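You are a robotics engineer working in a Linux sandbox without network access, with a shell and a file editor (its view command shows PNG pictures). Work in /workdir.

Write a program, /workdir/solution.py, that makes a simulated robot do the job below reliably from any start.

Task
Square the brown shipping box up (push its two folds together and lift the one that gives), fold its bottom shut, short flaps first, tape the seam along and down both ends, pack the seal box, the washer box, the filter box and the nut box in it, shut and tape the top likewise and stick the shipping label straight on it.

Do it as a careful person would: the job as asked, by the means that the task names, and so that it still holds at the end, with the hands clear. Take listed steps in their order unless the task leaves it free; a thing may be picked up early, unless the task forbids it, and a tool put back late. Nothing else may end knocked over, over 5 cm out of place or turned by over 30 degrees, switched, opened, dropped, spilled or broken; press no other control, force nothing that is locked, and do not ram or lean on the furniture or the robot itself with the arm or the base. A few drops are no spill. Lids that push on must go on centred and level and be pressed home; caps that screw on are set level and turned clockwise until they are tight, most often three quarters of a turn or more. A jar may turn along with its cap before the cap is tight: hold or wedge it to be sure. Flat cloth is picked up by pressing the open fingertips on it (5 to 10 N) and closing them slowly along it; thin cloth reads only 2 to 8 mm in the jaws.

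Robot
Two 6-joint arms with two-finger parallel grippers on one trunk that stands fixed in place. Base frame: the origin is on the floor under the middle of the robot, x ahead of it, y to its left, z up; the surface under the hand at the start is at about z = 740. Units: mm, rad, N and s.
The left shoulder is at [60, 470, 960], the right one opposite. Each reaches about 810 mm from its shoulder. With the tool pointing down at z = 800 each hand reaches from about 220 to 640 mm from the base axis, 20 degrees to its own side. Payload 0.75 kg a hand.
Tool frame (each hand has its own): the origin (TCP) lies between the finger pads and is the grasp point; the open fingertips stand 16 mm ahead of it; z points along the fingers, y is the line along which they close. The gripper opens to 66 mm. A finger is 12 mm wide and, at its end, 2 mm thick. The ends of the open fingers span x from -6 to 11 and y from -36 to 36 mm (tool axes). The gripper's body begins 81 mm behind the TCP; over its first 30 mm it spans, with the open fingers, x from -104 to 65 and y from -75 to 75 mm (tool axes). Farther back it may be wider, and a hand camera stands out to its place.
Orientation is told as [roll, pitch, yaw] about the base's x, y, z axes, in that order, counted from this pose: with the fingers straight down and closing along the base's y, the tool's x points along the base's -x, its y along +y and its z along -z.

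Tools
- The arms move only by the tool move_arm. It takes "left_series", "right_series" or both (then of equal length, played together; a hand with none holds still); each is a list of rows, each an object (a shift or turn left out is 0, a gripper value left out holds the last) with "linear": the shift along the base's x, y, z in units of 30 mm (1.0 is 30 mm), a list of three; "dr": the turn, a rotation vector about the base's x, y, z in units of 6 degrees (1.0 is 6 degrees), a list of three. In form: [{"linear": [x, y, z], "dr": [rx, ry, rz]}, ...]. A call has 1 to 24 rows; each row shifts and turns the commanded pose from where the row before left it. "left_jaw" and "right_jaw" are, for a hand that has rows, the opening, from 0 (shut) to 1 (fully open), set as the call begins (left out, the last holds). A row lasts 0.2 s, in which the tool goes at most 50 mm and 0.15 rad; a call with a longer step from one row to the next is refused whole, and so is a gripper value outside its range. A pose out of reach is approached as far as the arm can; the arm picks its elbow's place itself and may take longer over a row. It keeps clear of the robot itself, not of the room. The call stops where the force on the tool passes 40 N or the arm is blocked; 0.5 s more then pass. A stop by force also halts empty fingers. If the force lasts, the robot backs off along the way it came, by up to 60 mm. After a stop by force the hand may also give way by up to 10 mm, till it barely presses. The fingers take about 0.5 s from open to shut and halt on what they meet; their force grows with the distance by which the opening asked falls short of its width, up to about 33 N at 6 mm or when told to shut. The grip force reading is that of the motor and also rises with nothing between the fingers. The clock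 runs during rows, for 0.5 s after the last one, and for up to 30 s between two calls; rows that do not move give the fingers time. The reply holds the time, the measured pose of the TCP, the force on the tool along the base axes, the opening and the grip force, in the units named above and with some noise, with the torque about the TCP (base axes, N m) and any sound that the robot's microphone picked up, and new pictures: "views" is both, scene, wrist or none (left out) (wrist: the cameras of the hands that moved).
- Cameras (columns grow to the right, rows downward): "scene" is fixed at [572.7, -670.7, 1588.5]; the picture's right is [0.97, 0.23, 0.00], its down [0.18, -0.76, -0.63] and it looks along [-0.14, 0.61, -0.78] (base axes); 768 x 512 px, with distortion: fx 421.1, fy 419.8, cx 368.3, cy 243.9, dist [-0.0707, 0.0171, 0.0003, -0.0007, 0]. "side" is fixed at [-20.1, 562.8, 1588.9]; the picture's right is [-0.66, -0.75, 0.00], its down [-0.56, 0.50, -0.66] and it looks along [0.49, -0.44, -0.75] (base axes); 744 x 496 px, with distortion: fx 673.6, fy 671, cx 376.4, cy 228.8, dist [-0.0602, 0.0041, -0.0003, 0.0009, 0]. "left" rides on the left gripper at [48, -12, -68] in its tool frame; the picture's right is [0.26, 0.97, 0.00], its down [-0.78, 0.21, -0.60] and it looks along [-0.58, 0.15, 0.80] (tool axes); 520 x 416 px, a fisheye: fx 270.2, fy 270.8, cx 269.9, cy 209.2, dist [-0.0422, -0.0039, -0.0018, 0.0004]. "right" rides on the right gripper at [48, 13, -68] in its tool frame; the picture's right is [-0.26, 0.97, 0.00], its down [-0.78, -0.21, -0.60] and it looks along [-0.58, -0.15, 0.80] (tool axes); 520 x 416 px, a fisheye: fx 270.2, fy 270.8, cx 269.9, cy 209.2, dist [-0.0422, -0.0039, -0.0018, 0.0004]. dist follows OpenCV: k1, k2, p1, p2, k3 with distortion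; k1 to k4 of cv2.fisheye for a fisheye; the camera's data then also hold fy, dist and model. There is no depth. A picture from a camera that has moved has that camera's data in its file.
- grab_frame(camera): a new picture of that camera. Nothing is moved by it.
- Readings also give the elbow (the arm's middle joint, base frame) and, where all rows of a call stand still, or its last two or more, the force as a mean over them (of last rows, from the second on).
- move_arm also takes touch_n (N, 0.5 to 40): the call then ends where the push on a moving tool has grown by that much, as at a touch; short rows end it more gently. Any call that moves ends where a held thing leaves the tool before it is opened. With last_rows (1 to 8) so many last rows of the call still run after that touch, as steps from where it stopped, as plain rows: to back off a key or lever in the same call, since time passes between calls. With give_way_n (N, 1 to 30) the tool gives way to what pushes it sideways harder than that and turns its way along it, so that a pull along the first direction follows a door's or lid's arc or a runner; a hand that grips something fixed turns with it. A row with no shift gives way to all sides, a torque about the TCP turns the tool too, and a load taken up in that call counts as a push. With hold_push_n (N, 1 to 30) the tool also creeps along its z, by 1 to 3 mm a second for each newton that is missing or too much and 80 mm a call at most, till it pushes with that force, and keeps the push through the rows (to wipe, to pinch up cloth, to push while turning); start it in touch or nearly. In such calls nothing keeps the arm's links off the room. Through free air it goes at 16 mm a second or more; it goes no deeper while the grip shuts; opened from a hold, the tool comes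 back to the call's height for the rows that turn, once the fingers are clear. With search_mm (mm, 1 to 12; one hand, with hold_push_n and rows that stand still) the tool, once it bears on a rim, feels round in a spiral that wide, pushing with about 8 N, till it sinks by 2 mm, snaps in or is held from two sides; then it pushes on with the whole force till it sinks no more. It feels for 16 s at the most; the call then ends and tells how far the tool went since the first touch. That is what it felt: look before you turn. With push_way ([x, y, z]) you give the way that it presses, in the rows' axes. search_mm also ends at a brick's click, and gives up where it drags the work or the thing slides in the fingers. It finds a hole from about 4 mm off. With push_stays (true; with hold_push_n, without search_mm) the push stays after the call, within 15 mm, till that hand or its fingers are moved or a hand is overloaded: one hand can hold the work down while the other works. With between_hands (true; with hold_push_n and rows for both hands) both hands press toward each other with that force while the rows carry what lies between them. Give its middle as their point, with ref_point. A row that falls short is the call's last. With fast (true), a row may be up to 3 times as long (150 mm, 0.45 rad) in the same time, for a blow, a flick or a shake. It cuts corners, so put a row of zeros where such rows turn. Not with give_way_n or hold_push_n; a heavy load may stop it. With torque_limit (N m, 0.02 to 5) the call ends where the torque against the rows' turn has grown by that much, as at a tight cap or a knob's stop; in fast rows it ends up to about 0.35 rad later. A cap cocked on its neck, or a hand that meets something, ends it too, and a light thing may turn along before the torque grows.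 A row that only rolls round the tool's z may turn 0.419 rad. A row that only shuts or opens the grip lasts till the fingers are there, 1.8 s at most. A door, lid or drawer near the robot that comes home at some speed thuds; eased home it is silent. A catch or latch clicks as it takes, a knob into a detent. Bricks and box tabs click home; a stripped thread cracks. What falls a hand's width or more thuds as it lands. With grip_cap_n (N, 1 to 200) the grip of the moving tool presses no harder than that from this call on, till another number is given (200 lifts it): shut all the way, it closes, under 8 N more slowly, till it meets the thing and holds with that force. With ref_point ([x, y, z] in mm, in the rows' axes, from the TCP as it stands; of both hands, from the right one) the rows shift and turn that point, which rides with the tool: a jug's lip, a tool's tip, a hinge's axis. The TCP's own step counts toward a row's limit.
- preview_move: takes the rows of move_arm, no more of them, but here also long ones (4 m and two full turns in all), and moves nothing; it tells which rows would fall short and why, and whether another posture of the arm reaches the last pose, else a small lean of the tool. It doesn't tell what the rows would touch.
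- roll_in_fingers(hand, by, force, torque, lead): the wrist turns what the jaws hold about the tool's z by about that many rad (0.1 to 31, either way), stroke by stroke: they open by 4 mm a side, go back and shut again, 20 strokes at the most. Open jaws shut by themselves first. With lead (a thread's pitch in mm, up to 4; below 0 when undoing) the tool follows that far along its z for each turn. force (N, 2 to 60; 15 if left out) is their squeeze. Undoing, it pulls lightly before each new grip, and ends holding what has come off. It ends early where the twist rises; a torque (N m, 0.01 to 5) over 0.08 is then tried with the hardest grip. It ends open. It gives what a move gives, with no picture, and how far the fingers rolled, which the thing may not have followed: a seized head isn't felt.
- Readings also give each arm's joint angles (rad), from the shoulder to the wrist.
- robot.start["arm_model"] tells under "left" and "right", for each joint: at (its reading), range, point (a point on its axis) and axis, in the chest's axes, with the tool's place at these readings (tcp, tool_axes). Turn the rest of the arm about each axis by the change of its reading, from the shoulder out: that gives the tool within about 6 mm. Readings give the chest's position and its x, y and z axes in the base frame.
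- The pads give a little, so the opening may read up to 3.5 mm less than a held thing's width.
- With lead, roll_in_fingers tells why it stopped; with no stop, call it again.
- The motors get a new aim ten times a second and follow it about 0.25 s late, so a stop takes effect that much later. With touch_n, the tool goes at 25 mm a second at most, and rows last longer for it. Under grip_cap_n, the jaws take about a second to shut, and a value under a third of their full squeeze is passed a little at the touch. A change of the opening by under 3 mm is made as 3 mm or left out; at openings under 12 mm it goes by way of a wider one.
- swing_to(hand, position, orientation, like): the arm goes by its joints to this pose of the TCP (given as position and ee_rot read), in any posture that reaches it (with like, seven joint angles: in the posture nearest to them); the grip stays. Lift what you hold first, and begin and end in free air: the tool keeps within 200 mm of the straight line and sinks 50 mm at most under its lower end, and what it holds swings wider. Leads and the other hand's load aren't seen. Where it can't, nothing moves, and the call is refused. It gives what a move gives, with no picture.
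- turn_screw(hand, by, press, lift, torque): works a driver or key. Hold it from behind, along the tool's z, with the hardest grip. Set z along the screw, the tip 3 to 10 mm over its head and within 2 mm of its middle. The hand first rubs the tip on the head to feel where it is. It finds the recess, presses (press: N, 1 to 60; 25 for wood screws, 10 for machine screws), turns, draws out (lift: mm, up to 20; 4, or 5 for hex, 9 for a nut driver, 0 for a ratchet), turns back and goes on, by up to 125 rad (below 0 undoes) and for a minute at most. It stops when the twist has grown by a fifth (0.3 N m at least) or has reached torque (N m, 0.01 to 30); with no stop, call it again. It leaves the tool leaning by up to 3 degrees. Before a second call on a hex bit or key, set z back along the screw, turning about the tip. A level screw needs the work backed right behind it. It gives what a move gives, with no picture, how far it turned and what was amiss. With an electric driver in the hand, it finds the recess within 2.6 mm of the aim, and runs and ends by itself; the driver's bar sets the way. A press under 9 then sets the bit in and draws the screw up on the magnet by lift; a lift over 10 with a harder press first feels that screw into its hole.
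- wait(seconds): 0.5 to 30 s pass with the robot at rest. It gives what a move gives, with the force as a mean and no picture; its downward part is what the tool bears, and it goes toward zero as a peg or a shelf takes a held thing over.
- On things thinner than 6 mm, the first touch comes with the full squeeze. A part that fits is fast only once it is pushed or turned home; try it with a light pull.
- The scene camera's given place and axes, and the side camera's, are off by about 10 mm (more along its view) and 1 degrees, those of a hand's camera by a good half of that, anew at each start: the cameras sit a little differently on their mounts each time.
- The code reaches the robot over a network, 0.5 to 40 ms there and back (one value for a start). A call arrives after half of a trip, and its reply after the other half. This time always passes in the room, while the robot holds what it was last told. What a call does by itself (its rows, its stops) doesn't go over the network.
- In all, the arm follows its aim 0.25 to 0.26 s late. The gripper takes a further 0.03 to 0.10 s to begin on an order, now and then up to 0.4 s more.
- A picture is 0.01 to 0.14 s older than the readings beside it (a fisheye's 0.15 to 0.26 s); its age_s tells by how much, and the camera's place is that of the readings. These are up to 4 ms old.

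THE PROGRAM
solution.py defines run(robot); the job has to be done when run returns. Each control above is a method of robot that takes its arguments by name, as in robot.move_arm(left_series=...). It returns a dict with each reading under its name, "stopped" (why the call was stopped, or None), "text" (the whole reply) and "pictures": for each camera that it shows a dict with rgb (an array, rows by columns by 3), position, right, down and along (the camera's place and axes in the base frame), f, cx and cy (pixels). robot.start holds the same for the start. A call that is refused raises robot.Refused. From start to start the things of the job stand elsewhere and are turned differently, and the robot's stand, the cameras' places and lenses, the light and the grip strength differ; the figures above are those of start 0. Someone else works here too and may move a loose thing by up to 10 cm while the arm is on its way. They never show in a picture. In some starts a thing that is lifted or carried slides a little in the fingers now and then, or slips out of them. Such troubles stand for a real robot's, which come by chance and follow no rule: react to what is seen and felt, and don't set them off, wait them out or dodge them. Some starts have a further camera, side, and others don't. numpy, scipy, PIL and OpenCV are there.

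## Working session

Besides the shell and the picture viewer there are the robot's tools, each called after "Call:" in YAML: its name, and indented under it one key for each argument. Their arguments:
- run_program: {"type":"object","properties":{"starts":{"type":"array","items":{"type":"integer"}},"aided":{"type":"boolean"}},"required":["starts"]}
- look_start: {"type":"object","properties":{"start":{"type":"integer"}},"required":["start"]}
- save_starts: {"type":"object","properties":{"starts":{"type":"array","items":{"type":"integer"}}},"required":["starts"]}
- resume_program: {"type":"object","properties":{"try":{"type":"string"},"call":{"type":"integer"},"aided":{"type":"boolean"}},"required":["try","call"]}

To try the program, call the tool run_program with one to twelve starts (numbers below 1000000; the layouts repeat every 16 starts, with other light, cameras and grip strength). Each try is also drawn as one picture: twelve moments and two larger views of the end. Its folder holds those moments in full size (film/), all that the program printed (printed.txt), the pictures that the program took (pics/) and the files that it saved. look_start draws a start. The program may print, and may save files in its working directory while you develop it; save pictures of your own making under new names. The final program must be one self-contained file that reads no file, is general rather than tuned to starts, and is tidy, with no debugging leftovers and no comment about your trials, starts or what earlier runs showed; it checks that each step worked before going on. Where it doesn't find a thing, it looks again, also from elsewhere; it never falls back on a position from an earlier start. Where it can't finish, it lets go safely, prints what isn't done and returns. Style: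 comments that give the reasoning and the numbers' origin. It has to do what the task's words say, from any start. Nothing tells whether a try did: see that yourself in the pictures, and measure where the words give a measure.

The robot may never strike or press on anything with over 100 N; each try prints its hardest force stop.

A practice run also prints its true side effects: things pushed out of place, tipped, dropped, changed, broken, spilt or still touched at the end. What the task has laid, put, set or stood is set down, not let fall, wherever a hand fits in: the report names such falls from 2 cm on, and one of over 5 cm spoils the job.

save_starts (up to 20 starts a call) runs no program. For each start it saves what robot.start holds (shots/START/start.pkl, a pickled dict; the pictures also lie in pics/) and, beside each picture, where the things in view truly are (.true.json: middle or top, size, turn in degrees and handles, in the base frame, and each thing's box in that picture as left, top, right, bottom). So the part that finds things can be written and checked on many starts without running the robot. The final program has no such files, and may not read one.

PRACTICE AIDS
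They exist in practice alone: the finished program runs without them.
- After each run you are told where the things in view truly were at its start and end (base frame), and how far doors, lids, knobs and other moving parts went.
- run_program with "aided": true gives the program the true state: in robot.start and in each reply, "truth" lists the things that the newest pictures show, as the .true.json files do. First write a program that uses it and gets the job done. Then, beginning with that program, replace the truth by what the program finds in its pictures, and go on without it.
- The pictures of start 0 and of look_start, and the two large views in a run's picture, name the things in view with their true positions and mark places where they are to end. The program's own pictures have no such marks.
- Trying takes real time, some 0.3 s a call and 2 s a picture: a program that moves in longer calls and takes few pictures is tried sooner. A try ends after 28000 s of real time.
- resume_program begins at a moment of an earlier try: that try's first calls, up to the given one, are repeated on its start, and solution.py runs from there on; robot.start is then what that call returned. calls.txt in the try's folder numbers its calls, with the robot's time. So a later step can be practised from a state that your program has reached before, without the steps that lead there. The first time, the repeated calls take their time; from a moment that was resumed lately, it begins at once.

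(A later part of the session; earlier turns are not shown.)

```bash
cd /workdir; cat src/taping.py; cat src/motion.py
```

```text
from closing import *

# The gun's axes: origin in the roller's middle, x away from the handle, y towards the roll, z along the axles.
GUN_GRIP = Pose([-190, 33.5, -3], tool_axes(heading(0, 52), -Y))
SHUT, SPRUNG = [90, 90, 90, 90], [90, 90, 52, 52]


def gun_at(x, z, tilt, y=0.0):
    """The gun in the top's axes with its roller across the seam; at tilt 0 the handle stands straight up."""
    forward = heading(0, 90 - tilt)
    return Pose([x, y, z], np.column_stack([forward, np.cross(-Y, forward), -Y]))


def hover(top, x, y=0.0):
    """The gun upright and so high that its roller clears the label feeder as it swings to or from its mat."""
    return top @ gun_at(x, TABLE + 235 - top.p[2], 0, y)


def straddle(z, x=-82.0):
    """Open fingertips on both long flaps, astride the seam at the left end."""
    return tip_pose(vec(x, 0, z + 2.7), hand_axes(0, 63), TIP)


def side_hold(z):
    """Shut fingertips on the far flap, clear of the tape's track."""
    return tip_pose(vec(-75, 60, z), hand_axes(-60, 48, -90), TIP)


def hold_flaps(job):
    """Presses both long flaps shut and measures the box again, as the press may shift it."""
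    rig, box = job.rig, job.box
    rig.travel(left=box.top @ straddle(95), jaws={'left': 66})
    rig.reach(left=box.top @ straddle(58))
    for z, force in ((25, 6), (0, 12)):
        rig.move(left=rig.loaded('left', box.top @ straddle(z), (-force * Z, TIP)), step=6)
    rig.note('held')
    see_box(job, SHUT, hands=['right'])


def gun_way(gun, grip):
    """From high up to just above the grip. Straight ahead of the shoulder the wrist would pass through its
    stretched posture on the way down, so for a gun that lies there the way begins farther left."""
    aside = max(0, -375 - gun.p[1]) * Y
    return [(gun @ grip).shifted(shift) for shift in (aside + 150 * Z, aside + 55 * Z, 55 * Z)]


def holds_gun(rig):
    return 15 < rig.width('right') < 28


def grasp_gun(job):
    rig, way = job.rig, gun_way(job.gun, GUN_GRIP)
    rig.travel(right=way[0])
    rig.reach(right=way[1:], step=20)
    fit, gun = fit_gun(rig.look('right'), job.gun)
    rig.seen('the tape gun', None, fit)
    if fit.quality < 0.45 or apart(gun, job.gun)[0] > 15:
        raise Snag('the tape gun is not where it was')
    job.gun, grip = gun, gun @ GUN_GRIP
    rig.reach(right=grip.shifted(35 * Z), jaws={'right': 55})
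    rig.reach(right=grip, step=10)
    rig.move(jaws={'right': 0}, rest=4, grip_cap_n=200)
    job.home = job.home or gun
    rig.move(right=way[-1], step=12)
    if not holds_gun(rig):
        raise Snag('the tape gun is not between the fingers')
    rig.move(right=way[1::-1], step=20)


def leave_gun(job):
    rig = job.rig
    rig.anchor('right')
    rig.move(jaws={'right': 50}, rest=3)
    rig.move(right=gun_way(job.gun, GUN_GRIP)[::-1], step=20)


def take_gun(job):
    for _ in range(5):
        job.gun = see_gun(job.rig, job.gun, 300)
        try:
            return grasp_gun(job)
        except Snag:
            if holds_gun(job.rig):
                return
            leave_gun(job)
    raise Trouble('the tape gun could not be taken')


def see_grip(rig, grip, hands):
    """The gun's weight turns it between the pads, so its place in the hand is measured."""
    views = rig.look(*hands)
    handle = rig.pose('right') @ grip.inv() @ Pose(GUN_GRIP.p)
    parts = [(p - GUN_GRIP.p, yaw, half) for p, yaw, half in GUN + [TAPE_RUN]]
    fit = locate(views, [view.warm() for view in views], rigid(parts, handle),
                 [[0, 0, 0, 0, droop, 0] for droop in (0, -6, 6, -12)], [5, 1, 5, 2, 8, 1.5], np.zeros(6), enough=0.8)
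    rig.seen('the grip', views, fit)
    return Pose(GUN_GRIP.p) @ adjusted(handle, fit.x).inv() @ rig.pose('right') if fit.found >= 15 else grip


def roll(rig, top, grip, points, step=6):
    for point in points:
        # With the tape stuck on, a stop by force must not end the stroke.
        with suppress(Snag):
            rig.move(right=top @ gun_at(*point) @ grip, step=step)
        if not holds_gun(rig):
            raise Snag('the tape gun has left the fingers')
        rig.gunlog(top, grip)


def lay_tape(job, grip):
    rig, top = job.rig, job.box.top
    rig.reach(right=top @ gun_at(148, -57, 0) @ grip)
    roll(rig, top, grip, [(110, -57, 0), (78, -57, 0), (78, -35, 0, -3), (90, -15, 0, -4), (100, 8, 0, -4), (98, 14, 5, -4),
                          (85, -6, 10, -6), (40, -6, 15, -8), (-10, -6, 20, -8)])
    rig.move(left=top @ straddle(25, -95), step=8)
    rig.anchor('left')
    rig.move(left=top @ side_hold(30), jaws={'left': 0})
    rig.reach(left=top @ side_hold(15))
    rig.move(left=rig.loaded('left', top @ side_hold(0), (-9 * Z, TIP)), step=6)
    roll(rig, top, grip, [(-50, -8, 25, -8), (-95, -8, 35, -8), (-125, -6, 45, -8), (-147, 2, 53, -6), (-147, -10, 53, -5),
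                          (-115, -10, 53, -5), (-96, -10, 53, -5), (-96, -45, 53, -5), (-96, -62, 53, -5), (-150, -62, 45, -5)])
    roll(rig, top, grip, [(-160, -20, 35), (-160, 30, 30), (-160, 75, 25)], step=15)
    rig.move(right=top @ gun_at(-60, 75, 10, -60) @ grip, left=(top @ side_hold(80)).shifted(top.R @ vec(-20, 40, 0)), step=20)


def return_gun(job, grip):
    """From anywhere at the height of `hover` back to where the gun was first taken."""
    rig, job.gun = job.rig, job.home
    rig.travel(right=gun_way(job.gun, grip)[0])
    grip = see_grip(rig, grip, ['right'])
    rig.reach(right=gun_way(job.gun, grip)[1:], step=20)
    rig.reach(right=(job.gun @ grip).shifted(2 * Z), step=8)
    leave_gun(job)


def stow_gun(job):
    """Sees to it that the gun lies in its place, whatever has become of it."""
    rig = job.rig
    for _ in range(4):
        try:
            if holds_gun(rig):
                rig.rise(TABLE + 235, 'right')
                return_gun(job, GUN_GRIP)
            job.gun = see_gun(rig, job.gun, 300)
            distance, angle = apart(job.gun, job.home or job.gun)
            if distance < 30 and angle < 12:
                job.home = None
                return
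            take_gun(job)
        except Snag:
            rig.anchor('right')
    raise Trouble('the tape gun could not be put back')


def tape_track(view, stations, across):
    """For each station, how far beside it the tape's middle runs; nan where there is no tape. The tape is 48 mm wide
    and more orange than the board on both sides of it."""
    offsets = np.arange(-66, 67, 2.0)
    tint = sample(view.red - view.blue, view.project(stations[:, None] + offsets[:, None] * across))
    middles = np.arange(-30, 31, 2.0)
    away = offsets[:, None] - middles
    band, left, right = (part / part.sum(0) for part in (np.abs(away) < 23, np.abs(away + 31) < 6, np.abs(away - 31) < 6))
    contrast = tint @ band - np.maximum(tint @ left, tint @ right)
    return np.where(contrast.max(1) > 0.1, middles[contrast.argmax(1)], np.nan)


def taped(views, top, stations):
    """For each station on the seam's line, whether a picture shows tape that laps it by 8 mm a side."""
    return np.any([np.abs(tape_track(view, top @ stations, top.R[:, 1])) <= 16 for view in views], 0)


SEAM = np.arange(-100, 101, 20.0)[:, None] * X


def tape_missing(job):
    """The number of places without tape, of eleven on the seam and five on the upper 42 mm of each end."""
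    rig, top = job.rig, see_box(job, SHUT, SPRUNG).top
    views = rig.views
    rig.travel(left=vantage('left', top @ vec(-HALF_L, 0, -30), 240, -32, 64), right=top @ Pose([185, -30, 90], hand_axes(120, 64)))
    found = [taped(views + rig.look(*HANDS), top, SEAM)]
    for hand, view in zip(HANDS, rig.views):
        found.append(taped([view], top, -SIDE[hand] * HALF_L * X - np.arange(14, 43, 7.0)[:, None] * Z))
    rig.note('tape', *[''.join('#' if v else '-' for v in f) for f in found])
    return int(np.sum(~np.concatenate(found)))


def run_tape(job):
    rig = job.rig
    hold_flaps(job)
    take_gun(job)
    rig.travel(right=[hover(job.box.top, 160) @ GUN_GRIP, job.box.top @ gun_at(160, -20, 0) @ GUN_GRIP])
    grip = see_grip(rig, GUN_GRIP, HANDS)
    rig.griplog(grip)
    rig.anchor('right')
    lay_tape(job, grip)
    rig.travel(right=hover(job.box.top, 140, -100) @ grip)
    return_gun(job, grip)


def tape_seam(job):
    """A strip that has run off the seam or broken off is gone over with another."""
    for allowed in (0, 0, 2, 2):
        try:
            run_tape(job)
        except Snag:
            job.rig.anchor(*HANDS)
        stow_gun(job)
        if tape_missing(job) <= allowed:
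            return
    raise Trouble('the tape does not cover the seam and its ends')
from contextlib import suppress
from shapes import *

HANDS = ('left', 'right')
# How far each joint trails its command through friction (rad).
PLAY = vec(0.004, 0.010, 0.010, 0.003, 0.004, 0.003)
# The joints' stiffness (N m/rad), from how far each gives under a known load.
STIFFNESS = vec(80, 175, 220, 35, 150, 10)
TIP = vec(2, 0, 16)
# Where each hand's camera is meant to sit, from the robot's description.
MOUNT = {hand: Pose([47.6, -12.5 * s, -68.5], Rotation.from_matrix(np.column_stack(
    [[0.255 * s, 0.967, 0], [-0.776, 0.205 * s, -0.596], [-0.577, 0.151 * s, 0.803]])).as_matrix())
    for hand, s in SIDE.items()}


def capped(v, limit):
    return v * min(1.0, limit / (np.linalg.norm(v) + 1e-9))


def tip_pose(point, R, local=(3, 0, 16)):
    return Pose(np.asarray(point, float) - R @ vec(*local), R)


def nudged(hand, pose, q, change):
    """The pose after a small change of the joint angles q."""
    shift = jacobian(hand, q) @ change
    return Pose(pose.p + 1000 * shift[:3], from_rotvec(shift[3:]) @ pose.R)


class Snag(Exception):
    """A move that was stopped by a force or a lost grip, or that did not have its effect."""


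class Rig:
    def __init__(self, robot):
        self.robot = robot
        self.reply = robot.start
        self.offsets = {h: np.zeros(6) for h in HANDS}
        self.mount = dict(MOUNT)
        self.slack = (10.0, 3.0)
        self.cast = {h: np.zeros(2) for h in HANDS}
        self.aim = {h: self.pose(h) for h in HANDS}
        self.lead = {h: np.zeros(6) for h in HANDS}
        self.views = []

    def pose(self, hand):
        R = Rotation.from_euler('xyz', self.reply[hand + '_ee_rot']).as_matrix() @ TOOL_DOWN
        return nudged(hand, Pose(self.reply[hand + '_position'], R), self.joints(hand), self.offsets[hand])

    def force(self, hand):
        return vec(*self.reply[hand + '_force'])

    def width(self, hand):
        return self.reply[hand + '_gripper_width']

    def joints(self, hand):
        return np.delete(self.reply[hand + '_joint angles'], 2)

    def solve(self, hand, pose):
        return joints_for(hand, pose, np.sign(self.joints(hand)[4]))[0]

    def loaded(self, hand, pose, *loads):
        """What to command for the soft arm to stand at `pose` while it exerts (force, point of the tool) pairs."""
        q = self.solve(hand, pose)
        at, axes, points = forward(hand, q)
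        torque = sum(np.cross(axes, at @ point - points) @ force / 1000 for force, point in loads)
        bent = forward(hand, q + torque / STIFFNESS)[0]
        return Pose(pose.p + bent.p - at.p, bent.R)

    def anchor(self, *hands):
        for hand in hands:
            self.aim[hand] = self.pose(hand)

    def _rows(self, hand, path):
        def command(pose, q, lead):
            return nudged(hand, pose, q, PLAY * lead - self.offsets[hand])

        q, lead = self.solve(hand, self.aim[hand]), self.lead[hand]
        at, rows = command(self.aim[hand], q, lead), []
        for pose in path:
            q_next = self.solve(hand, pose)
            lead, q = np.clip(lead + wrap(q_next - q) / 0.003, -1, 1), q_next
            to = command(pose, q, lead)
            step, spin = to.p - at.p, rotvec(to.R @ at.R.T)
            step *= min(1, 49.5 / (np.linalg.norm(step) + 1e-9))
            spin *= min(1, 0.149 / (np.linalg.norm(spin) + 1e-9))
            rows.append({'linear': (step / 30).tolist(), 'dr': (np.degrees(spin) / 6).tolist()})
            at = Pose(at.p + step, from_rotvec(spin) @ at.R)
        self.aim[hand], self.lead[hand] = path[-1], lead
        return rows

    def play(self, paths, jaws=None, **options):
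        """Runs lists of poses, one a row, in calls of 24 rows at most."""
        count = max(len(p) for p in paths.values())
        paths = {h: list(p) + [p[-1]] * (count - len(p)) for h, p in paths.items()}
        for first in range(0, count, 24):
            args = dict(options)
            for hand, path in paths.items():
                args[hand + '_series'] = self._rows(hand, path[first:first + 24])
                if jaws and hand in jaws:
                    args[hand + '_jaw'] = float(np.clip(jaws[hand] / 66, 0, 1))
            self.reply = self.robot.move_arm(**args)
            if self.reply['stopped']:
                self.lead.update({h: np.zeros(6) for h in paths})
                self.anchor(*paths)
                raise Snag(self.reply['stopped'])
            short = [h for h in paths if any(key.startswith(h + ' hand') and 'reach' in key for key in self.reply)]
            self.anchor(*short)

    def move(self, left=None, right=None, step=30.0, jaws=None, rest=0, **options):
        """Straight moves through the given poses (one or a list a hand), both hands in step."""
        ways = {h: ([w] if isinstance(w, Pose) else list(w)) for h, w in zip(HANDS, (left, right)) if w is not None}
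        for h in (jaws or {}):
            ways.setdefault(h, [self.aim[h]])
        paths = {h: [] for h in ways}
        at = {h: self.aim[h] for h in ways}
        for k in range(max(len(w) for w in ways.values())):
            to = {h: w[min(k, len(w) - 1)] for h, w in ways.items()}
            n = max(max(np.linalg.norm(to[h].p - at[h].p) / step,
                        np.linalg.norm(rotvec(to[h].R @ at[h].R.T)) / min(0.12, step / 150)) for h in ways)
            n = max(1, int(np.ceil(n - 1e-6)))
            for h in ways:
                paths[h] += [at[h].towards(to[h], (i + 1) / n) for i in range(n)]
            at = to
        for h in ways:
            paths[h] += [at[h]] * rest
        self.play(paths, jaws, **options)

    def travel(self, left=None, right=None, jaws=None, **options):
        """A move through free air with the joints turning evenly, which keeps the wrists from stretching straight."""
        ways = {h: ([w] if isinstance(w, Pose) else list(w)) for h, w in zip(HANDS, (left, right)) if w is not None}
        paths = {}
        for hand, way in ways.items():
            q = [self.solve(hand, pose) for pose in [self.aim[hand]] + way]
            path = []
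            for a, b in zip(q, q[1:]):
                fine = [forward(hand, a + (b - a) * s)[0] for s in np.linspace(0, 1, 9)]
                need = max(max(np.linalg.norm(v.p - u.p) / 42, np.linalg.norm(rotvec(v.R @ u.R.T)) / 0.13)
                           for u, v in zip(fine, fine[1:]))
                n = max(1, int(np.ceil(max(8 * need, np.abs(b - a).max() / 0.2))))
                path += [forward(hand, a + (b - a) * (i + 1) / n)[0] for i in range(n)]
            paths[hand] = path
        self.play(paths, jaws, **options)

    def rise(self, height, *hands):
        """Straight up, for those of the hands whose fingertips are lower."""
        low = {h: self.aim[h].shifted((height - self.aim[h].p[2]) * Z) for h in hands if self.aim[h].p[2] < height - 5}
        if low:
            with suppress(Snag):
                self.move(**low)

    def reach(self, left=None, right=None, within=2.5, **options):
        """A move through free air, made good from the readings until the hands stand where they should."""
        goals = {h: (w if isinstance(w, Pose) else w[-1]) for h, w in zip(HANDS, (left, right)) if w is not None}
        self.move(left, right, **options)
        for _ in range(3):
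            self.anchor(*goals)
            off = {h: g for h, g in goals.items() if np.linalg.norm(self.pose(h).p - g.p) > within
                   or np.linalg.norm(rotvec(self.pose(h).R @ g.R.T)) > within / 100}
            if not off:
                break
            self.move(**off, step=10)
        self.anchor(*goals)
        if any(np.linalg.norm(self.pose(h).p - g.p) > 15 for h, g in goals.items()):
            raise Snag('a hand does not get to its place')

    def wait(self, seconds):
        self.reply = self.robot.wait(seconds=seconds)

    def look(self, *hands):
        """Pictures from the hands' cameras, once the arms have come to rest."""
        self.wait(0.5)
        views = [View(self.robot.grab_frame(camera=h)['pictures'][h], self.slack, self.cast[h]) for h in hands]
        for hand, view in zip(hands, views):
            view.pose = self.pose(hand) @ self.mount[hand]
        self.views = views
        return views

    def compliance(self, hand, pose, point=TIP):
        """How far (mm) a point of the tool gives for each newton on it."""
        at, axes, points = forward(hand, self.solve(hand, pose))
        J = np.cross(axes, at @ point - points).T
        return J @ (J / STIFFNESS).T / 1000

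    def push(self, paths, forces, limit=18.0, gain=0.6, step=8.0, every=2):
        """Leads the fingertips along paths against a load. The expected forces are fed forward, and what the
        tips still lag behind is turned into more force, up to `limit` newtons."""
        trim = {h: np.zeros(3) for h in paths}
        count = len(next(iter(paths.values())))
        for first in range(0, count, every):
            ways = {}
            for h in paths:
                ways[h] = []
                for pose, force in list(zip(paths[h], forces[h]))[first:first + every]:
                    ways[h].append(self.loaded(h, pose, (capped(force + trim[h], limit), TIP)))
            self.move(**ways, step=step)
            for h in paths:
                k = min(first + every, count) - 1
                lag = paths[h][k] @ TIP - self.pose(h) @ TIP
                # Joint friction takes up about 3 mm, which is no sign of a missing force.
                more = np.linalg.solve(self.compliance(h, paths[h][k]) + np.eye(3), lag)
                trim[h] = capped(forces[h][k] + trim[h] + gain * more, limit) - forces[h][k]
```

```bash
cd /workdir; cat src/vision.py; cat src/shapes.py; cat src/boxwork.py
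```

```text
from geo import *

CORNERS = np.array([(x, y, z) for x in (-1, 1) for y in (-1, 1) for z in (-1, 1)], float)


def ramp(value, low, high):
    return np.clip((value - low) / (high - low), 0, 1)


def sample(image, uv):
    uv = uv.astype(np.float32)
    return cv2.remap(image, uv[..., 0], uv[..., 1], cv2.INTER_LINEAR)


class View(Camera):
    """A picture with the colour measures that tell the things apart."""

    def __init__(self, pic, slack, cast=(0.0, 0.0)):
        super().__init__(pic)
        self.pic = pic
        self.slack = np.repeat([slack[0], np.radians(slack[1])], 3)
        self.image = cv2.GaussianBlur(self.rgb.astype(np.float32), (0, 0), 0.8)
        r, g, b = np.moveaxis(np.log(self.image + 6), -1, 0)
        self.red, self.blue = r - g - cast[0], b - g - cast[1]
        self.light = self.image.max(-1)
        self.known = np.maximum(ramp(self.light, 40, 75), ramp(np.abs(r - b), 0.15, 0.3) * ramp(self.light, 12, 25))

    def showing(self, rgb, slack):
        return View(dict(self.pic, rgb=rgb), slack)

    def cardboard(self):
        return ramp(self.red - self.blue, 0.18, 0.32) * ramp(self.red, -0.02, 0.06) * ramp(self.red, 0.75, 0.55)

    def warm(self):
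        """The orange tape and the gun's red."""
        return ramp(self.red - self.blue, 0.68, 0.85)

    def coloured(self, hue):
        """Strong colour of a hue, which is given as the logarithms of red and of blue over green."""
        along = (self.red * hue[0] + self.blue * hue[1]) / (hue @ hue)
        across = np.abs(self.red * hue[1] - self.blue * hue[0]) / (hue @ hue)
        return ramp(along, 0.4, 0.55) * ramp(across / np.maximum(along, 0.1), 0.5, 0.35)

    def white(self):
        return ramp(np.abs(self.red - 0.03), 0.15, 0.09) * ramp(np.abs(self.blue + 0.07), 0.22, 0.15) * ramp(self.light, 90, 135)

    def table(self):
        return ramp(self.red, -0.05, -0.1) * ramp(self.blue, 0.1, 0.03) * self.known


class Slabs:
    """Cuboids, for any number of hypotheses at once: middles (n, k, 3), axes (n, k, 3, 3), half sizes (k, 3)."""

    def __init__(self, p, R, half):
        self.p, self.R, self.half = p, R, np.asarray(half, float)

    def moved(self, p, R):
        return Slabs(p[:, None] + np.einsum('nij,nkj->nki', R, self.p), R[:, None] @ self.R, self.half)

    def points(self, index, local):
        return self.p[:, index] + np.einsum('nmij,mj->nmi', self.R[:, index], local)

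    def cast(self, eye, rays):
        """Distance along each ray to the first cuboid, and the normal of the face met."""
        o = np.einsum('kij,ki->kj', self.R[0], eye - self.p[0])[:, None]
        d = rays @ self.R[0] + 1e-9
        a, b = (-self.half[:, None] - o) / d, (self.half[:, None] - o) / d
        enter = np.minimum(a, b)
        t = enter.max(-1)
        t[(t > np.maximum(a, b).min(-1)) | (t < 0)] = 1e6
        k, n = t.argmin(0), np.arange(len(rays))
        return t[k, n], self.R[0][k, :, enter[k, n].argmax(-1)]

    def outline(self, eye, spacing, margin):
        """Points of the edges that show from `eye`: cuboid, place in it, outward direction, and whether the edge
        stands against the background."""
        index, local, along = [], [], []
        for k, half in enumerate(self.half):
            o = (eye - self.p[0, k]) @ self.R[0, k]
            for i, j, l in ((0, 1, 2), (1, 2, 0), (2, 0, 1)):
                n = int(2 * half[i] / spacing)
                for a, b in ((1, 1), (1, -1), (-1, 1), (-1, -1)):
                    if n and (a * o[j] > half[j]) != (b * o[l] > half[l]):
                        q = np.empty((n, 3))
                        q[:, i], q[:, j], q[:, l] = (2 * np.arange(n) + 1 - n) / n * half[i], a * half[j], b * half[l]
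                        index += [k] * n
                        local.append(q)
                        along += [self.R[0, k, :, i]] * n
        index, local = np.array(index), np.vstack(local)
        ray = self.points(index, local)[0] - eye
        far = np.linalg.norm(ray, axis=1)
        ray /= far[:, None]
        out = np.cross(ray, along)
        out *= (np.sign((out * (eye - self.p[0, index])).sum(1)) / (np.linalg.norm(out, axis=1) + 1e-9))[:, None]
        near, inner = self.cast(eye, ray - out * (0.3 / far)[:, None])
        beyond, outer = self.cast(eye, ray + out * np.maximum(margin, 4.0 / far)[:, None])
        rim = beyond > 1e5
        step = (beyond > far + 12) | (np.abs((inner * outer).sum(1)) < 0.8)
        keep = (near > far - 3) & (beyond > far - 12) & (rim | step)
        return index[keep], local[keep], out[keep], rim[keep]


class Wire(Slabs):
    """Edges of one rigid thing given point by point: places, directions along the edge, and directions out of it."""

    def __init__(self, p, R, local, along, out):
        self.p, self.R, self.local, self.along, self.out = p[:, None], R[:, None], local, along, out

    def outline(self, eye, spacing, margin):
        index = np.zeros(len(self.local), int)
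        out = np.cross(self.points(index, self.local)[0] - eye, self.along @ self.R[0, 0].T)
        out *= (np.sign((out * (self.out @ self.R[0, 0].T)).sum(1)) / np.linalg.norm(out, axis=1))[:, None]
        return index, self.local, out, index == 0


def strokes(lines, spacing):
    """Points, directions and outward directions of (start, end, outward) lines, as Wire takes them."""
    rows = []
    for start, end, out in lines:
        start, end = vec(*start), vec(*end)
        n = max(1, int(np.linalg.norm(end - start) / spacing))
        rows += [(start + (end - start) * (i + 0.5) / n, unit(end - start), out) for i in range(n)]
    return np.array(rows, float).transpose(1, 0, 2)


def find_edges(view, paint, uv, normal, rim, reach):
    """Along each normal, the offset of the likeliest edge and how far to trust it."""
    steps = np.arange(-reach - 4, reach + 5)
    line = uv[:, None] + steps[:, None] * normal[:, None]
    colour, inside, known = sample(view.image, line), sample(paint, line), sample(view.known, line)
    change = np.linalg.norm(colour[:, 2:] - colour[:, :-2], axis=-1) / (np.linalg.norm(colour[:, 1:-1], axis=-1) + 30)
    before = np.maximum(inside[:, :-8], inside[:, 2:-6])
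    after, seen = np.minimum(inside[:, 8:], inside[:, 6:-2]), np.maximum(known[:, 8:], known[:, 6:-2])
    gate = np.where(rim[:, None], before * (1 - after) * seen, 0.5 * inside[:, :-8] * inside[:, 8:])
    peak = (change[:, 3:-3] >= change[:, 2:-4]) & (change[:, 3:-3] >= change[:, 4:-2])
    trust = gate * ramp(change[:, 3:-3], 0.03, 0.12) * peak
    best = (trust * np.exp(-(steps[4:-4] / reach) ** 2)).argmax(1)
    n = np.arange(len(uv))
    a, b, c = (change[n, best + k] for k in (2, 3, 4))
    return best - reach + np.clip(0.5 * (a - c) / (a - 2 * b + c - 1e-9), -0.5, 0.5), trust[n, best], known[:, reach + 4]


def corrected(pose, error):
    return Pose(pose.p + error[:3], from_rotvec(error[3:]) @ pose.R)


class Fit:
    """Fits a shape's edges to pictures by damped least squares. The cameras' places are let go as well, within
    their slack. `spread` says how far each value may lie from `guess`; 0 holds it."""

    def __init__(self, views, paints, shape, guess, spread, start=None, reaches=(16, 10, 6, 4, 3), spacing=10.0):
        guess, spread = np.array(guess, float), np.array(spread, float)
        free = np.flatnonzero(spread)
        self.x = np.array(guess if start is None else start, float)
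        self.errors = np.zeros((len(views), 6))
        prior = np.concatenate([spread[free]] + [view.slack for view in views]) ** -2.0
        for reach in reaches:
            for _ in range(2):
                J, r, w, self.support = self._linearise(views, paints, shape, free, reach, spacing)
                off = np.r_[(self.x - guess)[free], self.errors.ravel()]
                step = np.zeros(len(prior))
                for scale in (0.6, 0.35, 0.2):
                    # Neighbouring points err together, so each counts as if it were good to 2 pixels only.
                    weight = w / 4 / (1 + ((r - J @ step) / max(0.8, scale * reach)) ** 2) ** 2
                    H = J.T @ (J * weight[:, None]) + np.diag(prior)
                    step = np.linalg.solve(H, J.T @ (weight * r) - prior * off)
                self.x[free] += step[:len(free)]
                self.errors += step[len(free):].reshape(-1, 6)
        self.information = H
        self.found = sum(good for good, _ in self.support)
        self.quality = self.found / (sum(expected for _, expected in self.support) + 5)
        self.doubt = np.zeros(len(guess))
        self.doubt[free] = np.sqrt(np.diag(np.linalg.inv(H)))[:len(free)]
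        self.poses = [corrected(view.pose, e) for view, e in zip(views, self.errors)]

    def _linearise(self, views, paints, shape, free, reach, spacing):
        trials = np.tile(self.x, (len(free) + 1, 1))
        trials[np.arange(1, len(trials)), free] += 0.01
        body = shape(trials)
        rows, offsets, weights, support = [], [], [], []
        self.marks = []  # dev
        for v, (view, paint) in enumerate(zip(views, paints)):
            pose = corrected(view.pose, self.errors[v])
            index, local, out, rim = body.outline(pose.p, spacing, 2 / view.f[0])
            points = body.points(index, local)
            uv = view.project(points[0], pose)
            slope = np.stack([view.project(points[0] + 0.01 * axis, pose) - uv for axis in np.eye(3)], -1) * 100
            tangent = np.einsum('mij,mj->mi', slope, np.cross(out, points[0] - pose.p))
            normal = tangent[:, ::-1] * [1, -1] / (np.linalg.norm(tangent, axis=1, keepdims=True) + 1e-9)
            pull = np.einsum('mi,mij->mj', normal, slope)
            sign = np.sign((pull * out).sum(1))[:, None]
            normal, pull = normal * sign, pull * sign
            offset, trust, known = find_edges(view, paint, uv, normal, rim, reach)
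            J = np.zeros((len(uv), len(free) + 6 * len(views)))
            J[:, :len(free)] = np.einsum('nmi,mi->mn', points[1:] - points[0], pull) * 100
            J[:, len(free) + 6 * v:][:, :6] = np.hstack([-pull, np.cross(pull, points[0] - pose.p)])
            rows.append(J)
            offsets.append(offset)
            weights.append(trust)
            good = (trust > 0.2) & (np.abs(offset) < 2)
            support.append((int((good & rim).sum()), int((rim & (good | (known > 0.7))).sum())))
            self.marks.append((uv, rim, good, trust))  # dev
        return np.vstack(rows), np.concatenate(offsets), np.concatenate(weights), support


def likeliest(views, paints, shape, guess, span):
    """Coarse search within `span` of the guess for the values that put most of the shape on its own colour."""
    maps = [cv2.GaussianBlur(paint - (1 - paint) * view.known, (0, 0), 3) for view, paint in zip(views, paints)]
    half = shape(np.array([guess], float)).half
    index = np.repeat(np.arange(len(half)), 9)
    local = (np.vstack([CORNERS, np.zeros(3)]) * 0.85 * half[:, None]).reshape(-1, 3)
    random = np.random.default_rng(0)
    trials = guess + random.uniform(-1, 1, (1200, len(guess))) * span
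    for scatter in (0.15, 0.07, 0.03, 0.0):
        points = shape(trials).points(index, local)
        score = sum(sample(evidence, view.project(points)).mean(1) for view, evidence in zip(views, maps))
        best = trials[np.argsort(-score)[:12]]
        trials = np.vstack([best, np.repeat(best, 25, 0) + random.normal(0, scatter, (300, len(guess))) * span])
    return best[0]


def locate(views, paints, shape, guesses, spread, span, enough=0.85, spacing=10.0):
    """Fits the shape as it is expected and, while too few of its edges are found, where a search puts it."""
    fits = []
    for search in (False, True):
        for guess in guesses:
            start = likeliest(views, paints, shape, np.array(guess, float), np.array(span)) if search else guess
            fits.append(Fit(views, paints, shape, start, spread, spacing=spacing))
            if fits[-1].quality >= enough:
                return fits[-1]
    return max(fits, key=lambda fit: fit.quality * fit.found)


def best_match(view, centre, reach, half, layers, parts, rate, yaws):
    """Lays a level rectangle of half sizes `half` everywhere within `reach` of the centre and at all the yaws.
    The parts are regions in or around it, as functions of the place (-1 to 1), and `rate` scores the means of the
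    picture's layers over them. Returns the highest score and its pose."""
    pitch = 3.0 if reach < 200 else 4.5
    x, y = np.meshgrid(*[np.arange(-reach - 80, reach + 80, pitch)] * 2)
    points = centre + np.stack([x, y, 0 * x], -1)
    plan = sample(layers.astype(np.float32), view.project(points))
    size = int(1.3 * np.hypot(*half) / pitch)
    kx, ky = np.meshgrid(*[pitch * np.arange(-size, size + 1)] * 2)
    best = (-1.0, None)
    for yaw in yaws:
        c, s = heading(yaw)[:2]
        masks = [part((c * kx + s * ky) / half[0], (c * ky - s * kx) / half[1]).astype(np.float32) for part in parts]
        score = rate(*[cv2.filter2D(plan, -1, mask / mask.sum()) for mask in masks])
        score[np.maximum(np.abs(x), np.abs(y)) > reach] = 0
        k = np.unravel_index(score.argmax(), score.shape)
        if score[k] > best[0]:
            best = (score[k], Pose(points[k], turn(Z, yaw)))
    return best


def inside(u, v):
    return np.maximum(np.abs(u), np.abs(v)) < 1


def border(u, v):
    return inside(u / 1.25, v / 1.25) & ~inside(u, v)
from vision import *

TABLE = 740.0
# The box: half sizes inside and over the walls, flap length and board thickness (mm).
INNER_L, INNER_W, HALF_L, HALF_W, HALF_H, FLAP, BOARD = 110.0, 75.0, 113.5, 78.5, 52.75, 76.0, 3.5
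# Half lengths of walls and flaps, and half heights to the creases: the two ends first, then the two sides.
WALL_HALF, FLAP_HALF, CREASE = vec(75, 75, 110, 110), vec(72.35, 72.35, 107.35, 107.35), vec(47, 47, 51, 51)


def turns(axis, degrees):
    return Rotation.from_rotvec(np.radians(degrees)[:, None] * axis).as_matrix()


def box_slabs(corner, up, down):
    """Walls and flaps (left, right, near, far) about the box's middle, for corner angles and flap angles."""
    n = len(corner)
    c, s, o = np.cos(np.radians(corner)), np.sin(np.radians(corner)), np.zeros(n)
    across, end, x, y = np.column_stack([-c, s, o]), np.column_stack([s, c, o]), np.tile(X, (n, 1)), np.tile(Y, (n, 1))
    out, along = np.stack([-end, end, -y, y], 1), np.stack([across, across, x, x], 1)
    middle = np.stack([-INNER_L * x, INNER_L * x, -INNER_W * across, INNER_W * across], 1) + BOARD / 2 * out
    p, R = [middle], [np.stack([along, out, np.broadcast_to(Z, out.shape)], -1)]
    for way, angles in ((Z, up), (-Z, down)):
        c, s = np.cos(np.radians(angles))[..., None], np.sin(np.radians(angles))[..., None]
        p.append(middle + CREASE[:, None] * way + FLAP / 2 * (c * way - s * out))
        R.append(np.stack([along, c * out + s * way, c * way - s * out], -1))
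    flaps = [(h, BOARD / 2, FLAP / 2) for h in FLAP_HALF]
    return Slabs(np.hstack(p), np.concatenate(R, 1), [(h, BOARD / 2, k) for h, k in zip(WALL_HALF, CREASE)] + 2 * flaps)


LYING = np.column_stack([Y, Z, X])


def lying_box(v):
    """Values: x, y and z of the table under the middle of the wall that lies on it, yaw, corner angle."""
    n = len(v)
    body = box_slabs(v[:, 4], np.zeros((n, 4)), np.zeros((n, 4)))
    body.p = body.p - body.p[:, 2:3] + BOARD / 2 * Y
    return body.moved(v[:, :3], turns(Z, v[:, 3]) @ LYING)


def placed(body, pose, v):
    """The first six values shift and turn a body along and about the axes of `pose` (mm, degrees)."""
    return body.moved(pose @ v[:, :3], pose.R @ from_rotvec(np.radians(v[:, 3:6])))


def adjusted(pose, v):
    return pose @ Pose(v[:3], from_rotvec(np.radians(v[3:6])))


def standing_box(top, under):
    """Values: shift and turn of the top, corner angle, the four upper flaps' angles."""
    def shape(v):
        body = box_slabs(v[:, 6], v[:, 7:], np.full((len(v), 4), under))
        body.p = body.p - HALF_H * Z
        return placed(body, top, v)
    return shape


def rigid(parts, pose):
    """A thing made of (middle, turn about z, half sizes) cuboids."""
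    middles, yaws, halves = (np.array(column, float) for column in zip(*parts))
    return lambda v: placed(Slabs(middles[None], turns(Z, yaws)[None], halves), pose, v)


# The gun's axes: origin in the roller's middle, x away from the handle, y towards the roll, z along the axles.
# The handle is one cuboid; eight more, turned against each other, make up the round roll.
GUN = [((-228, 33.5, 0), 0, (60, 10.5, 16.5))] + [((-104.5, 60, 0), 22.5 * k, (53, 10.5, 24)) for k in range(8)]
TAPE_RUN = ((-33, 34, 0), -62, (38, 0.5, 24))


def finger_edges(width):
    """The open fingers' outline as their own camera sees it: the end, the pad's far edge and the back's near edge."""
    lines = []
    for s in (-1, 1):
        y = s * width / 2
        lines += [((-0.6, y, 16), (6.8, y, 16), Z), ((-2.3, y + s * 0.2, 14), (-17.3, y + s * 4.0, -29), -X),
                  ((8.2, y + s * 3.0, 14), (15.1, y + s * 16.5, -19), s * Y)]
    edges = strokes(lines, 1.5)
    return lambda v: Wire(np.zeros((len(v), 3)), np.tile(np.eye(3), (len(v), 1, 1)), *edges)
from motion import *


class Trouble(Exception):
    """A step that cannot be finished."""


def hand_axes(azimuth, dip, roll=0.0):
    return tool_axes(heading(azimuth, dip), heading(azimuth + 90)) @ turn(Z, roll)


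def azimuth_of(direction):
    return np.degrees(np.arctan2(direction[1], direction[0]))


def level(point, yaw):
    return Pose(point, turn(Z, yaw))


def touching(point, normal, R, width=0.0):
    """Tool pose whose fingertips, `width` apart, just touch the plane through `point` with this outward normal."""
    reach = 6 * abs(R[:, 0] @ normal) + (2 + width / 2) * abs(R[:, 1] @ normal)
    return tip_pose(point + normal * reach, R, (2, 0, 16))


def apart(a, b):
    """Distance (mm) and angle (degrees) between two poses."""
    return np.linalg.norm(a.p - b.p), np.degrees(np.linalg.norm(rotvec(a.R @ b.R.T)))


def first_in_reach(hand, poses):
    """The first pose that leaves the arm 10 mm of reach and its joints 2 degrees, or else the last one."""
    for pose in poses:
        q, spare = joints_for(hand, pose)
        if spare > 10 and np.all(np.abs(q - (JOINT_HIGH + JOINT_LOW) / 2) < (JOINT_HIGH - JOINT_LOW) / 2 - 0.035):
            break
    return pose


def park(rig, *hands):
    """Out of the other hand's way, higher than anything on the table."""
    for _ in range(3):
        with suppress(Snag):
            return rig.travel(**{h: Pose([320, 400 * SIDE[h], 1100], hand_axes(-20 * SIDE[h], 75)) for h in hands})


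def withdraw(rig, height):
    """After a snag: lets go of any flap, and takes both hands straight up."""
    rig.anchor(*HANDS)
    for _ in range(3):
        with suppress(Snag):
            rig.move(jaws={h: max(rig.width(h), 20) for h in HANDS}, rest=2, grip_cap_n=200)
            rig.move(**{h: rig.aim[h] @ Pose(-15 * Z) for h in HANDS}, step=10)
            rig.rise(height, *HANDS)
            return
```

```bash
cd /workdir; cat dev2.py; cat tmp/a.py; cat tmp/w4.py; cat tmp/ds.py; cat brief
```

```text
from dev import *
from seeing import *
import json,time,traceback
def truth_of(rig): return getattr(rig,'truth',{})
class Spy:
    """passes calls on, keeps the newest truth and counts"""
    def __init__(self,robot): self._r=robot; self.start=robot.start; self.Refused=robot.Refused; self.n=0; self.T={}; self.last=robot.start
    def __getattr__(self,name):
        f=getattr(self._r,name)
        def call(**k):
            r=f(**k); self.n+=1
            if r.get('truth'): self.T.update(things(r)); self.now=things(r)
            if 'left_position' in r: self.last=r
            for l in r.get('text','').split('\n'):
                if l.startswith('heard') and not set(l[7:].split(', '))<={'rip','snap'} or 'slip' in l or 'left the' in l or 'leaves' in l: P('   HEARD',l[:120])
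            return r
        return call
class LRig(Rig):
    nlook=0
    def play(self,paths,jaws=None,**o):
        fr=[f for f in traceback.extract_stack() if '/src/' in f.filename and 'motion' not in f.filename or f.filename.endswith('built.py') and f.name not in dir(Rig)]
        at=(fr[-1].name,fr[-1].lineno) if fr else ''
        try: Rig.play(self,paths,jaws,**o)
        except Snag as e:
            P('   STOP',at,str(e)[:70],{h:f0(np.degrees(self.joints(h))) for h in paths}); raise
        short=[k[:40]+':'+str(v)[:60] for k,v in self.reply.items() if ' hand' in k]
        if short: P('   SHORT',at,short)
    def reach(self,*a,**k):
        try: Rig.reach(self,*a,**k)
        except Snag as e:
            if 'its place' in str(e): P('   SNAG reach',traceback.extract_stack()[-2].name,traceback.extract_stack()[-2].lineno)
            raise
    def gunlog(self,T,G):
        import exp3
        K=exp3.gun_pose(self); I=self.robot.T; side='bottom' if T.p[2]>880 else 'top'
        if K is None or 'front %s flap'%side not in I or 'back %s flap'%side not in I: return
        a,b=vec(*I['front %s flap'%side]['centre']),vec(*I['back %s flap'%side]['centre']); yaw=azimuth_of(b-a); yaw=(yaw+32+45)%90-45-32
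        B=level([*(a+b)[:2]/2,919.75 if side=='bottom' else 845.5],yaw); g=K.inv()@self.pose('right')
        self.track=getattr(self,'track',[])+['%s%s'%(f0(B.inv()@K.p),'S' if 'snap' in self.reply['text'] else '')]
        if len(self.track)>=22: P('   track',''.join(self.track),'dl %.0f w%.1f'%(np.degrees(np.arctan2(-g.R[2,2],g.R[0,2])),self.width('right'))); self.track=[]
    def rolled(self,F):
        I=things(self.reply); b=I.get('brown shipping box')
        k=[k for k in ('front top flap','back top flap') if k in I]
        if not b or not k: return '?'
        w=I.get('back wall') if k[0][0]=='b' else b
        if not w: return '?'
        d=F.R.T@(vec(*I[k[0]]['centre'])-w['centre']); c=F.inv()@vec(*b['centre'])
        if os.environ.get('FILM'): self.robot.grab_frame(camera='scene')
        return 'roll %.0f ctr %s F %s %s'%(np.degrees(np.arctan2(d[0],-d[2])),f0(c),f0(F.R.T@self.force('left')),f0(F.R.T@self.force('right')))
    def packed(self,T):
        I=self.robot.T; b=I['inside']; B=level([*b['top'][:2],T.p[2]],b['yaw']); B=B if B.R[0,0]*T.R[0,0]+B.R[1,0]*T.R[1,0]>0 else B@Pose(R=turn(Z,180))
        P('   in box',' '.join('%s %s y%.0f t%d'%(k[:3],f0(B.inv()@vec(*t['centre'])),(t['yaw']-azimuth_of(B.R[:,0])+45)%180-45,t['tilt']) for k,t in I.items() if k in('seal box','washer box','filter box','nut box','shipping label') and np.linalg.norm(vec(*t['centre'])-T.p)<150))
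    def griplog(self,G):
        import exp3; self.track=[]
        P('   seen grip',f1(G.p),'delta %.1f'%np.degrees(np.arctan2(-G.R[2,2],G.R[0,2])),'twist %.1f'%np.degrees(np.arcsin(G.R[1,2]))); exp3.true_grip(self)
    def look(self,*hands):
        views=Rig.look(self,*hands); os.makedirs('looks',exist_ok=True); LRig.nlook+=1
        pickle.dump(dict(hands=hands,truth=dict(self.robot.T),t=self.reply['t'],tool={h:(self.pose(h).p,self.pose(h).R) for h in HANDS},
            views=[(dict({k:v for k,v in w.pic.items() if k!='rgb'},png=cv2.imencode('.png',w.rgb)[1]),w.pose.p,w.pose.R,self.slack,self.cast[h]) for h,w in zip(hands,views)]),open('looks/%03d.pk'%LRig.nlook,'wb'))
        return views
    def seen(self,what,views,fit):
        P('  see#%d'%LRig.nlook,what,'q%.2f n%d'%(fit.quality,fit.found),f0(fit.x),'|',tstr(self.robot.now if hasattr(self.robot,'now') else {},what))
    def note(self,tag,*more):
        if more: return P(tag,*[f1(m) if isinstance(m,np.ndarray) and m.ndim==1 else ('%.1f'%m if isinstance(m,float) else m) for m in more])
        P(tag,' '.join('%s e%s F%s'%(h[0],f0(self.pose(h).p-self.aim[h].p),f0(self.force(h))) for h in HANDS),tstr(things(self.reply),'box'))
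def tstr(T,what):
    if 'box' in what and not any(n in what for n in ('seal','washer','filter','nut')):
        b=T.get('brown shipping box',{}); w=T.get('left wall',{}).get('now') or (180-T['back wall']['now'] if 'back wall' in T else -1)
        return '%s y%s t%s c%.0f '%(f0(b.get('centre',[])),b.get('yaw'),b.get('tilt'),w)+' '.join('%s=%.0f'%(k[0]+k.split()[1][0],T[k]['now']) for k in sorted(T,key=lambda k:(k.split()+[''])[1]+k) if k.endswith('flap') and abs(T[k]['now'])>1.5)
    for k,t in T.items():
        if 'centre' in t and k.split()[-2:]==what.split()[-2:] or ('label' in what and 'label' in k): return '%s y%s t%s'%(f0(t['centre']),t['yaw'],t['tilt'])
    return ''
def load_look(run,n):
    import glob
    d=pickle.load(open(glob.glob('/workdir/runs/%s/looks/%03d.pk'%(run if '_' in run else run+'*',n))[0],'rb')); views=[]
    for pic,p,R,slack,cast in d['views']:
        w=View(dict(pic,rgb=cv2.imdecode(pic['png'],1)),slack,cast); w.pose=Pose(p,R); views.append(w)
    return views,d
NAMES='survey square_box stand_up fold1 tape1 turn_over pack fold2 tape2 stick_label'.split()
def drive(robot,resume=None,until=None,steps=None):
    """resume: (run folder, step name)"""
    import main
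    spy=Spy(robot); job=main.Job(LRig(spy)); steps=steps or list(zip(NAMES,[s for _,s in main.STEPS])); names=[n for n,_ in steps]
    first=0
    if resume:
        S=pickle.load(open('/workdir/runs/%s/ck_%s.pk'%resume,'rb')); job.__dict__.update(S['job']); job.rig.__dict__.update(S['rig']); first=names.index(resume[1]) if resume[1] in names else 0
    try:
        for name,s in steps[first:]+[('end',main.clear_hands)]:
            job.rig.wait(0.5)
            pickle.dump(dict(t=job.rig.reply['t'],job={k:v for k,v in job.__dict__.items() if k!='rig'},rig={k:v for k,v in job.rig.__dict__.items() if k not in('robot','reply','views')}),open('ck_%s.pk'%name,'wb'))
            P('=== %s t%.0f n%d'%(name,job.rig.reply['t'],spy.n))
            if name==until: break
            s(job)
    except Trouble as e: P('TROUBLE',e)
    except Exception: P(traceback.format_exc()[-900:])
from dev2 import *
from tools import *
from goods import *
ims=[]
for run,name,ns in (('097_start162','nut',(46,48,49)),('097_start174','seal',(30,31,32)),('097_start175','nut',(47,48,50))):
  for n in ns:
    views,d=load_look(run,n); v=views[0]; t=d['truth'][name+' box']
    c=vec(490,380,ORDER_BOARD+ITEMS[name][2]); s=fit_item(v,name,c,300,ITEMS[name])
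    uv=v.project(s.pose.p).astype(int); 
    def mean(sgn):
        x,y=np.meshgrid(np.linspace(-1,1,20)*s.half[0]*0.9,np.linspace(0.1,0.9,8)*s.half[1]*sgn); p=v.project(s.pose@np.stack([x,y,0*x],-1))
        return sample(v.image,p).mean((0,1)),sample(v.white(),p).mean(),sample(v.coloured(HUES[name]),p).mean(),sample(v.red,p).mean(),sample(v.blue,p).mean()
    a,b=mean(1),mean(-1)
    if a[1]>b[1]: a,b=b,a
    print(run,n,'score %.2f fit %.2f'%(s.score,s.fit.quality),'col',f0(a[0]),'own %.2f'%a[2],'white',f0(b[0]),'w %.2f r %.2f b %.2f'%(b[1],b[3],b[4]),'err',np.round(np.log((a[0]+6)/(b[0]+6))-TINTS[name],2).tolist())
    im=marks(v,s.fit,0,3); x,y=np.clip(uv*3-[210,150],0,[1560-420,1248-300]); ims.append(label(im[y:y+300,x:x+420],'%s %d'%(run[-3:],n)))
save('tmp/v.png',montage(ims,3))
import sys; sys.path.insert(0,'/workdir/tmp')
from ds import *
import time
from multiprocessing import Pool
cv2.setNumThreads(1)
def one(a):
    run,n,kind,names=a; out=[]
    v,d=load_look(run,n); v=v[0]
    near=kind=='near' or v.pose.p[2]<960
    for name in names:
        t=d['truth'].get(name+' box')
        if not t or t['centre'][2]>770 or t['centre'][1]<150: continue
        top=level(vec(*t['centre'])+ITEMS[name][2]/2*Z,t['yaw'])
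        c=top.p+[5,5,0] if near else vec(490,380,top.p[2])
        s=fit_item(v,name,c,110 if near else 300,ITEMS[name]); e=s.pose.p-top.p
        f=0
        if not near:
            uv=v.project(top.p+CORNERS*[45,45,0]).astype(np.int32); rgb=v.rgb.copy(); cv2.fillConvexPoly(rgb,cv2.convexHull(uv),(60,70,85))
            w=View(dict(v.pic,rgb=rgb),(1.5,.3),d['views'][0][4]); w.pose=v.pose; f=fit_item(w,name,c,300,ITEMS[name]).score
        out.append((run,n,name,near,s.score,s.fit.quality,f,*e,(azimuth_of(s.pose.R[:,0])-t['yaw']+90)%180-90))
    return out
if __name__=='__main__':
    t0=time.time()
    R=[r for o in Pool(2).map(one,item_looks()) for r in o]; print(time.time()-t0)
    pickle.dump(R,open('/workdir/tmp/w4.pk','wb'))
    np.set_printoptions(precision=2,suppress=True)
    for near in (False,True):
      for name in ITEMS:
        A=np.array([r[4:] for r in R if r[2]==name and r[3]==near]); print(name,near,len(A),'score',np.percentile(A[:,0],[0,10,50]),'fitq',np.percentile(A[:,1],[0,10,50]),'false',np.percentile(A[:,2],[50,90,100]),'err',np.percentile(np.hypot(A[:,3],A[:,4]),[50,90,100]),'yaw',np.percentile(abs(A[:,6]),[50,90,100]))
    for r in R:
        if r[4]<0.3 or np.hypot(r[7],r[8])>18 or abs(r[-1])>6: print(r[:4],np.array(r[4:]))
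import sys,glob,re; sys.path.insert(0,'/workdir')
from dev2 import *
import goods
from goods import *
def item_looks():
    out=[]
    for f in sorted(glob.glob('/workdir/runs/08[4-9]_*/log.txt')+glob.glob('/workdir/runs/071_*/log.txt')):
        run=f.split('/')[-2]
        for l in open(f):
            m=re.match(r'(far|near) (\d+) ?(\w*)',l)
            if m: out.append((run,int(m.group(2)),m.group(1),[m.group(3)] if m.group(3) else list(ITEMS)))
            m=re.search(r'see#(\d+) the (seal|washer|filter|nut) box',l)
            if m: out.append((run,int(m.group(1)),'job',[m.group(2)]))
    return out
#!/usr/bin/env python3
"""brief RUN: the steps with their times, and whatever went wrong"""
import sys,glob,re,os
runs=sorted(os.listdir('/workdir/runs')); pre=sys.argv[1] if len(sys.argv)>1 else runs[-1].split('_')[0]
for d in sorted(glob.glob('/workdir/runs/%s*'%pre),key=lambda d:int(d.split('start')[1])):
    if not os.path.exists(d+'/log.txt'): continue
    L=open(d+'/log.txt').read().split('\n'); out=[]; line=os.path.basename(d)+':'; last=None; seen={}
    for l in L:
        if l.startswith('==='): line+=' '+l.split()[1]+'@'+l.split()[2][1:]
        elif l.startswith('-- '): line+=' '+{'drag_to_spot':'D','fold_short_flaps':'S','fold_near_flap':'N','fold_far_flap':'F'}.get(l.split()[1],l.split()[1])
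        else:
            q=re.search(r'see#\d+ (.*) q([\d.]+)',l)
            bad=any(k in l for k in('STOP','SHORT','HEARD','TROUBLE','Error','File "','SNAG')) or (l.startswith('tape') and '-' in l) or (q and float(q.group(2))<0.7 and 'grip' not in l and not('gun' in l and float(q.group(2))>0.5))
            key=re.sub(r'see#\d+|q[\d.]+.*|, \d+\).*','',l)[:40]
            if bad: seen[key]=seen.get(key,0)+1
            if bad and (seen[key]<=1 and len(seen)<9 or 'TROUBLE' in l or l.startswith('tape')): out+=[line,'      '+l.strip().replace(' hand out of reach, approached as fa','').replace(' hand out of reach, approached as f','').replace('stopped in row','row')[:int(os.environ.get('W',130))]] if line.strip() else ['      '+l.strip().replace(' hand out of reach, approached as fa','').replace(' hand out of reach, approached as f','').replace('stopped in row','row')[:int(os.environ.get('W',130))]]; line='  '; last=l[:60]
    print('\n'.join(out+[line]))
    e=[l for l in L if 'in box' in l]
    if e: print('   ',e[-1].strip())
```

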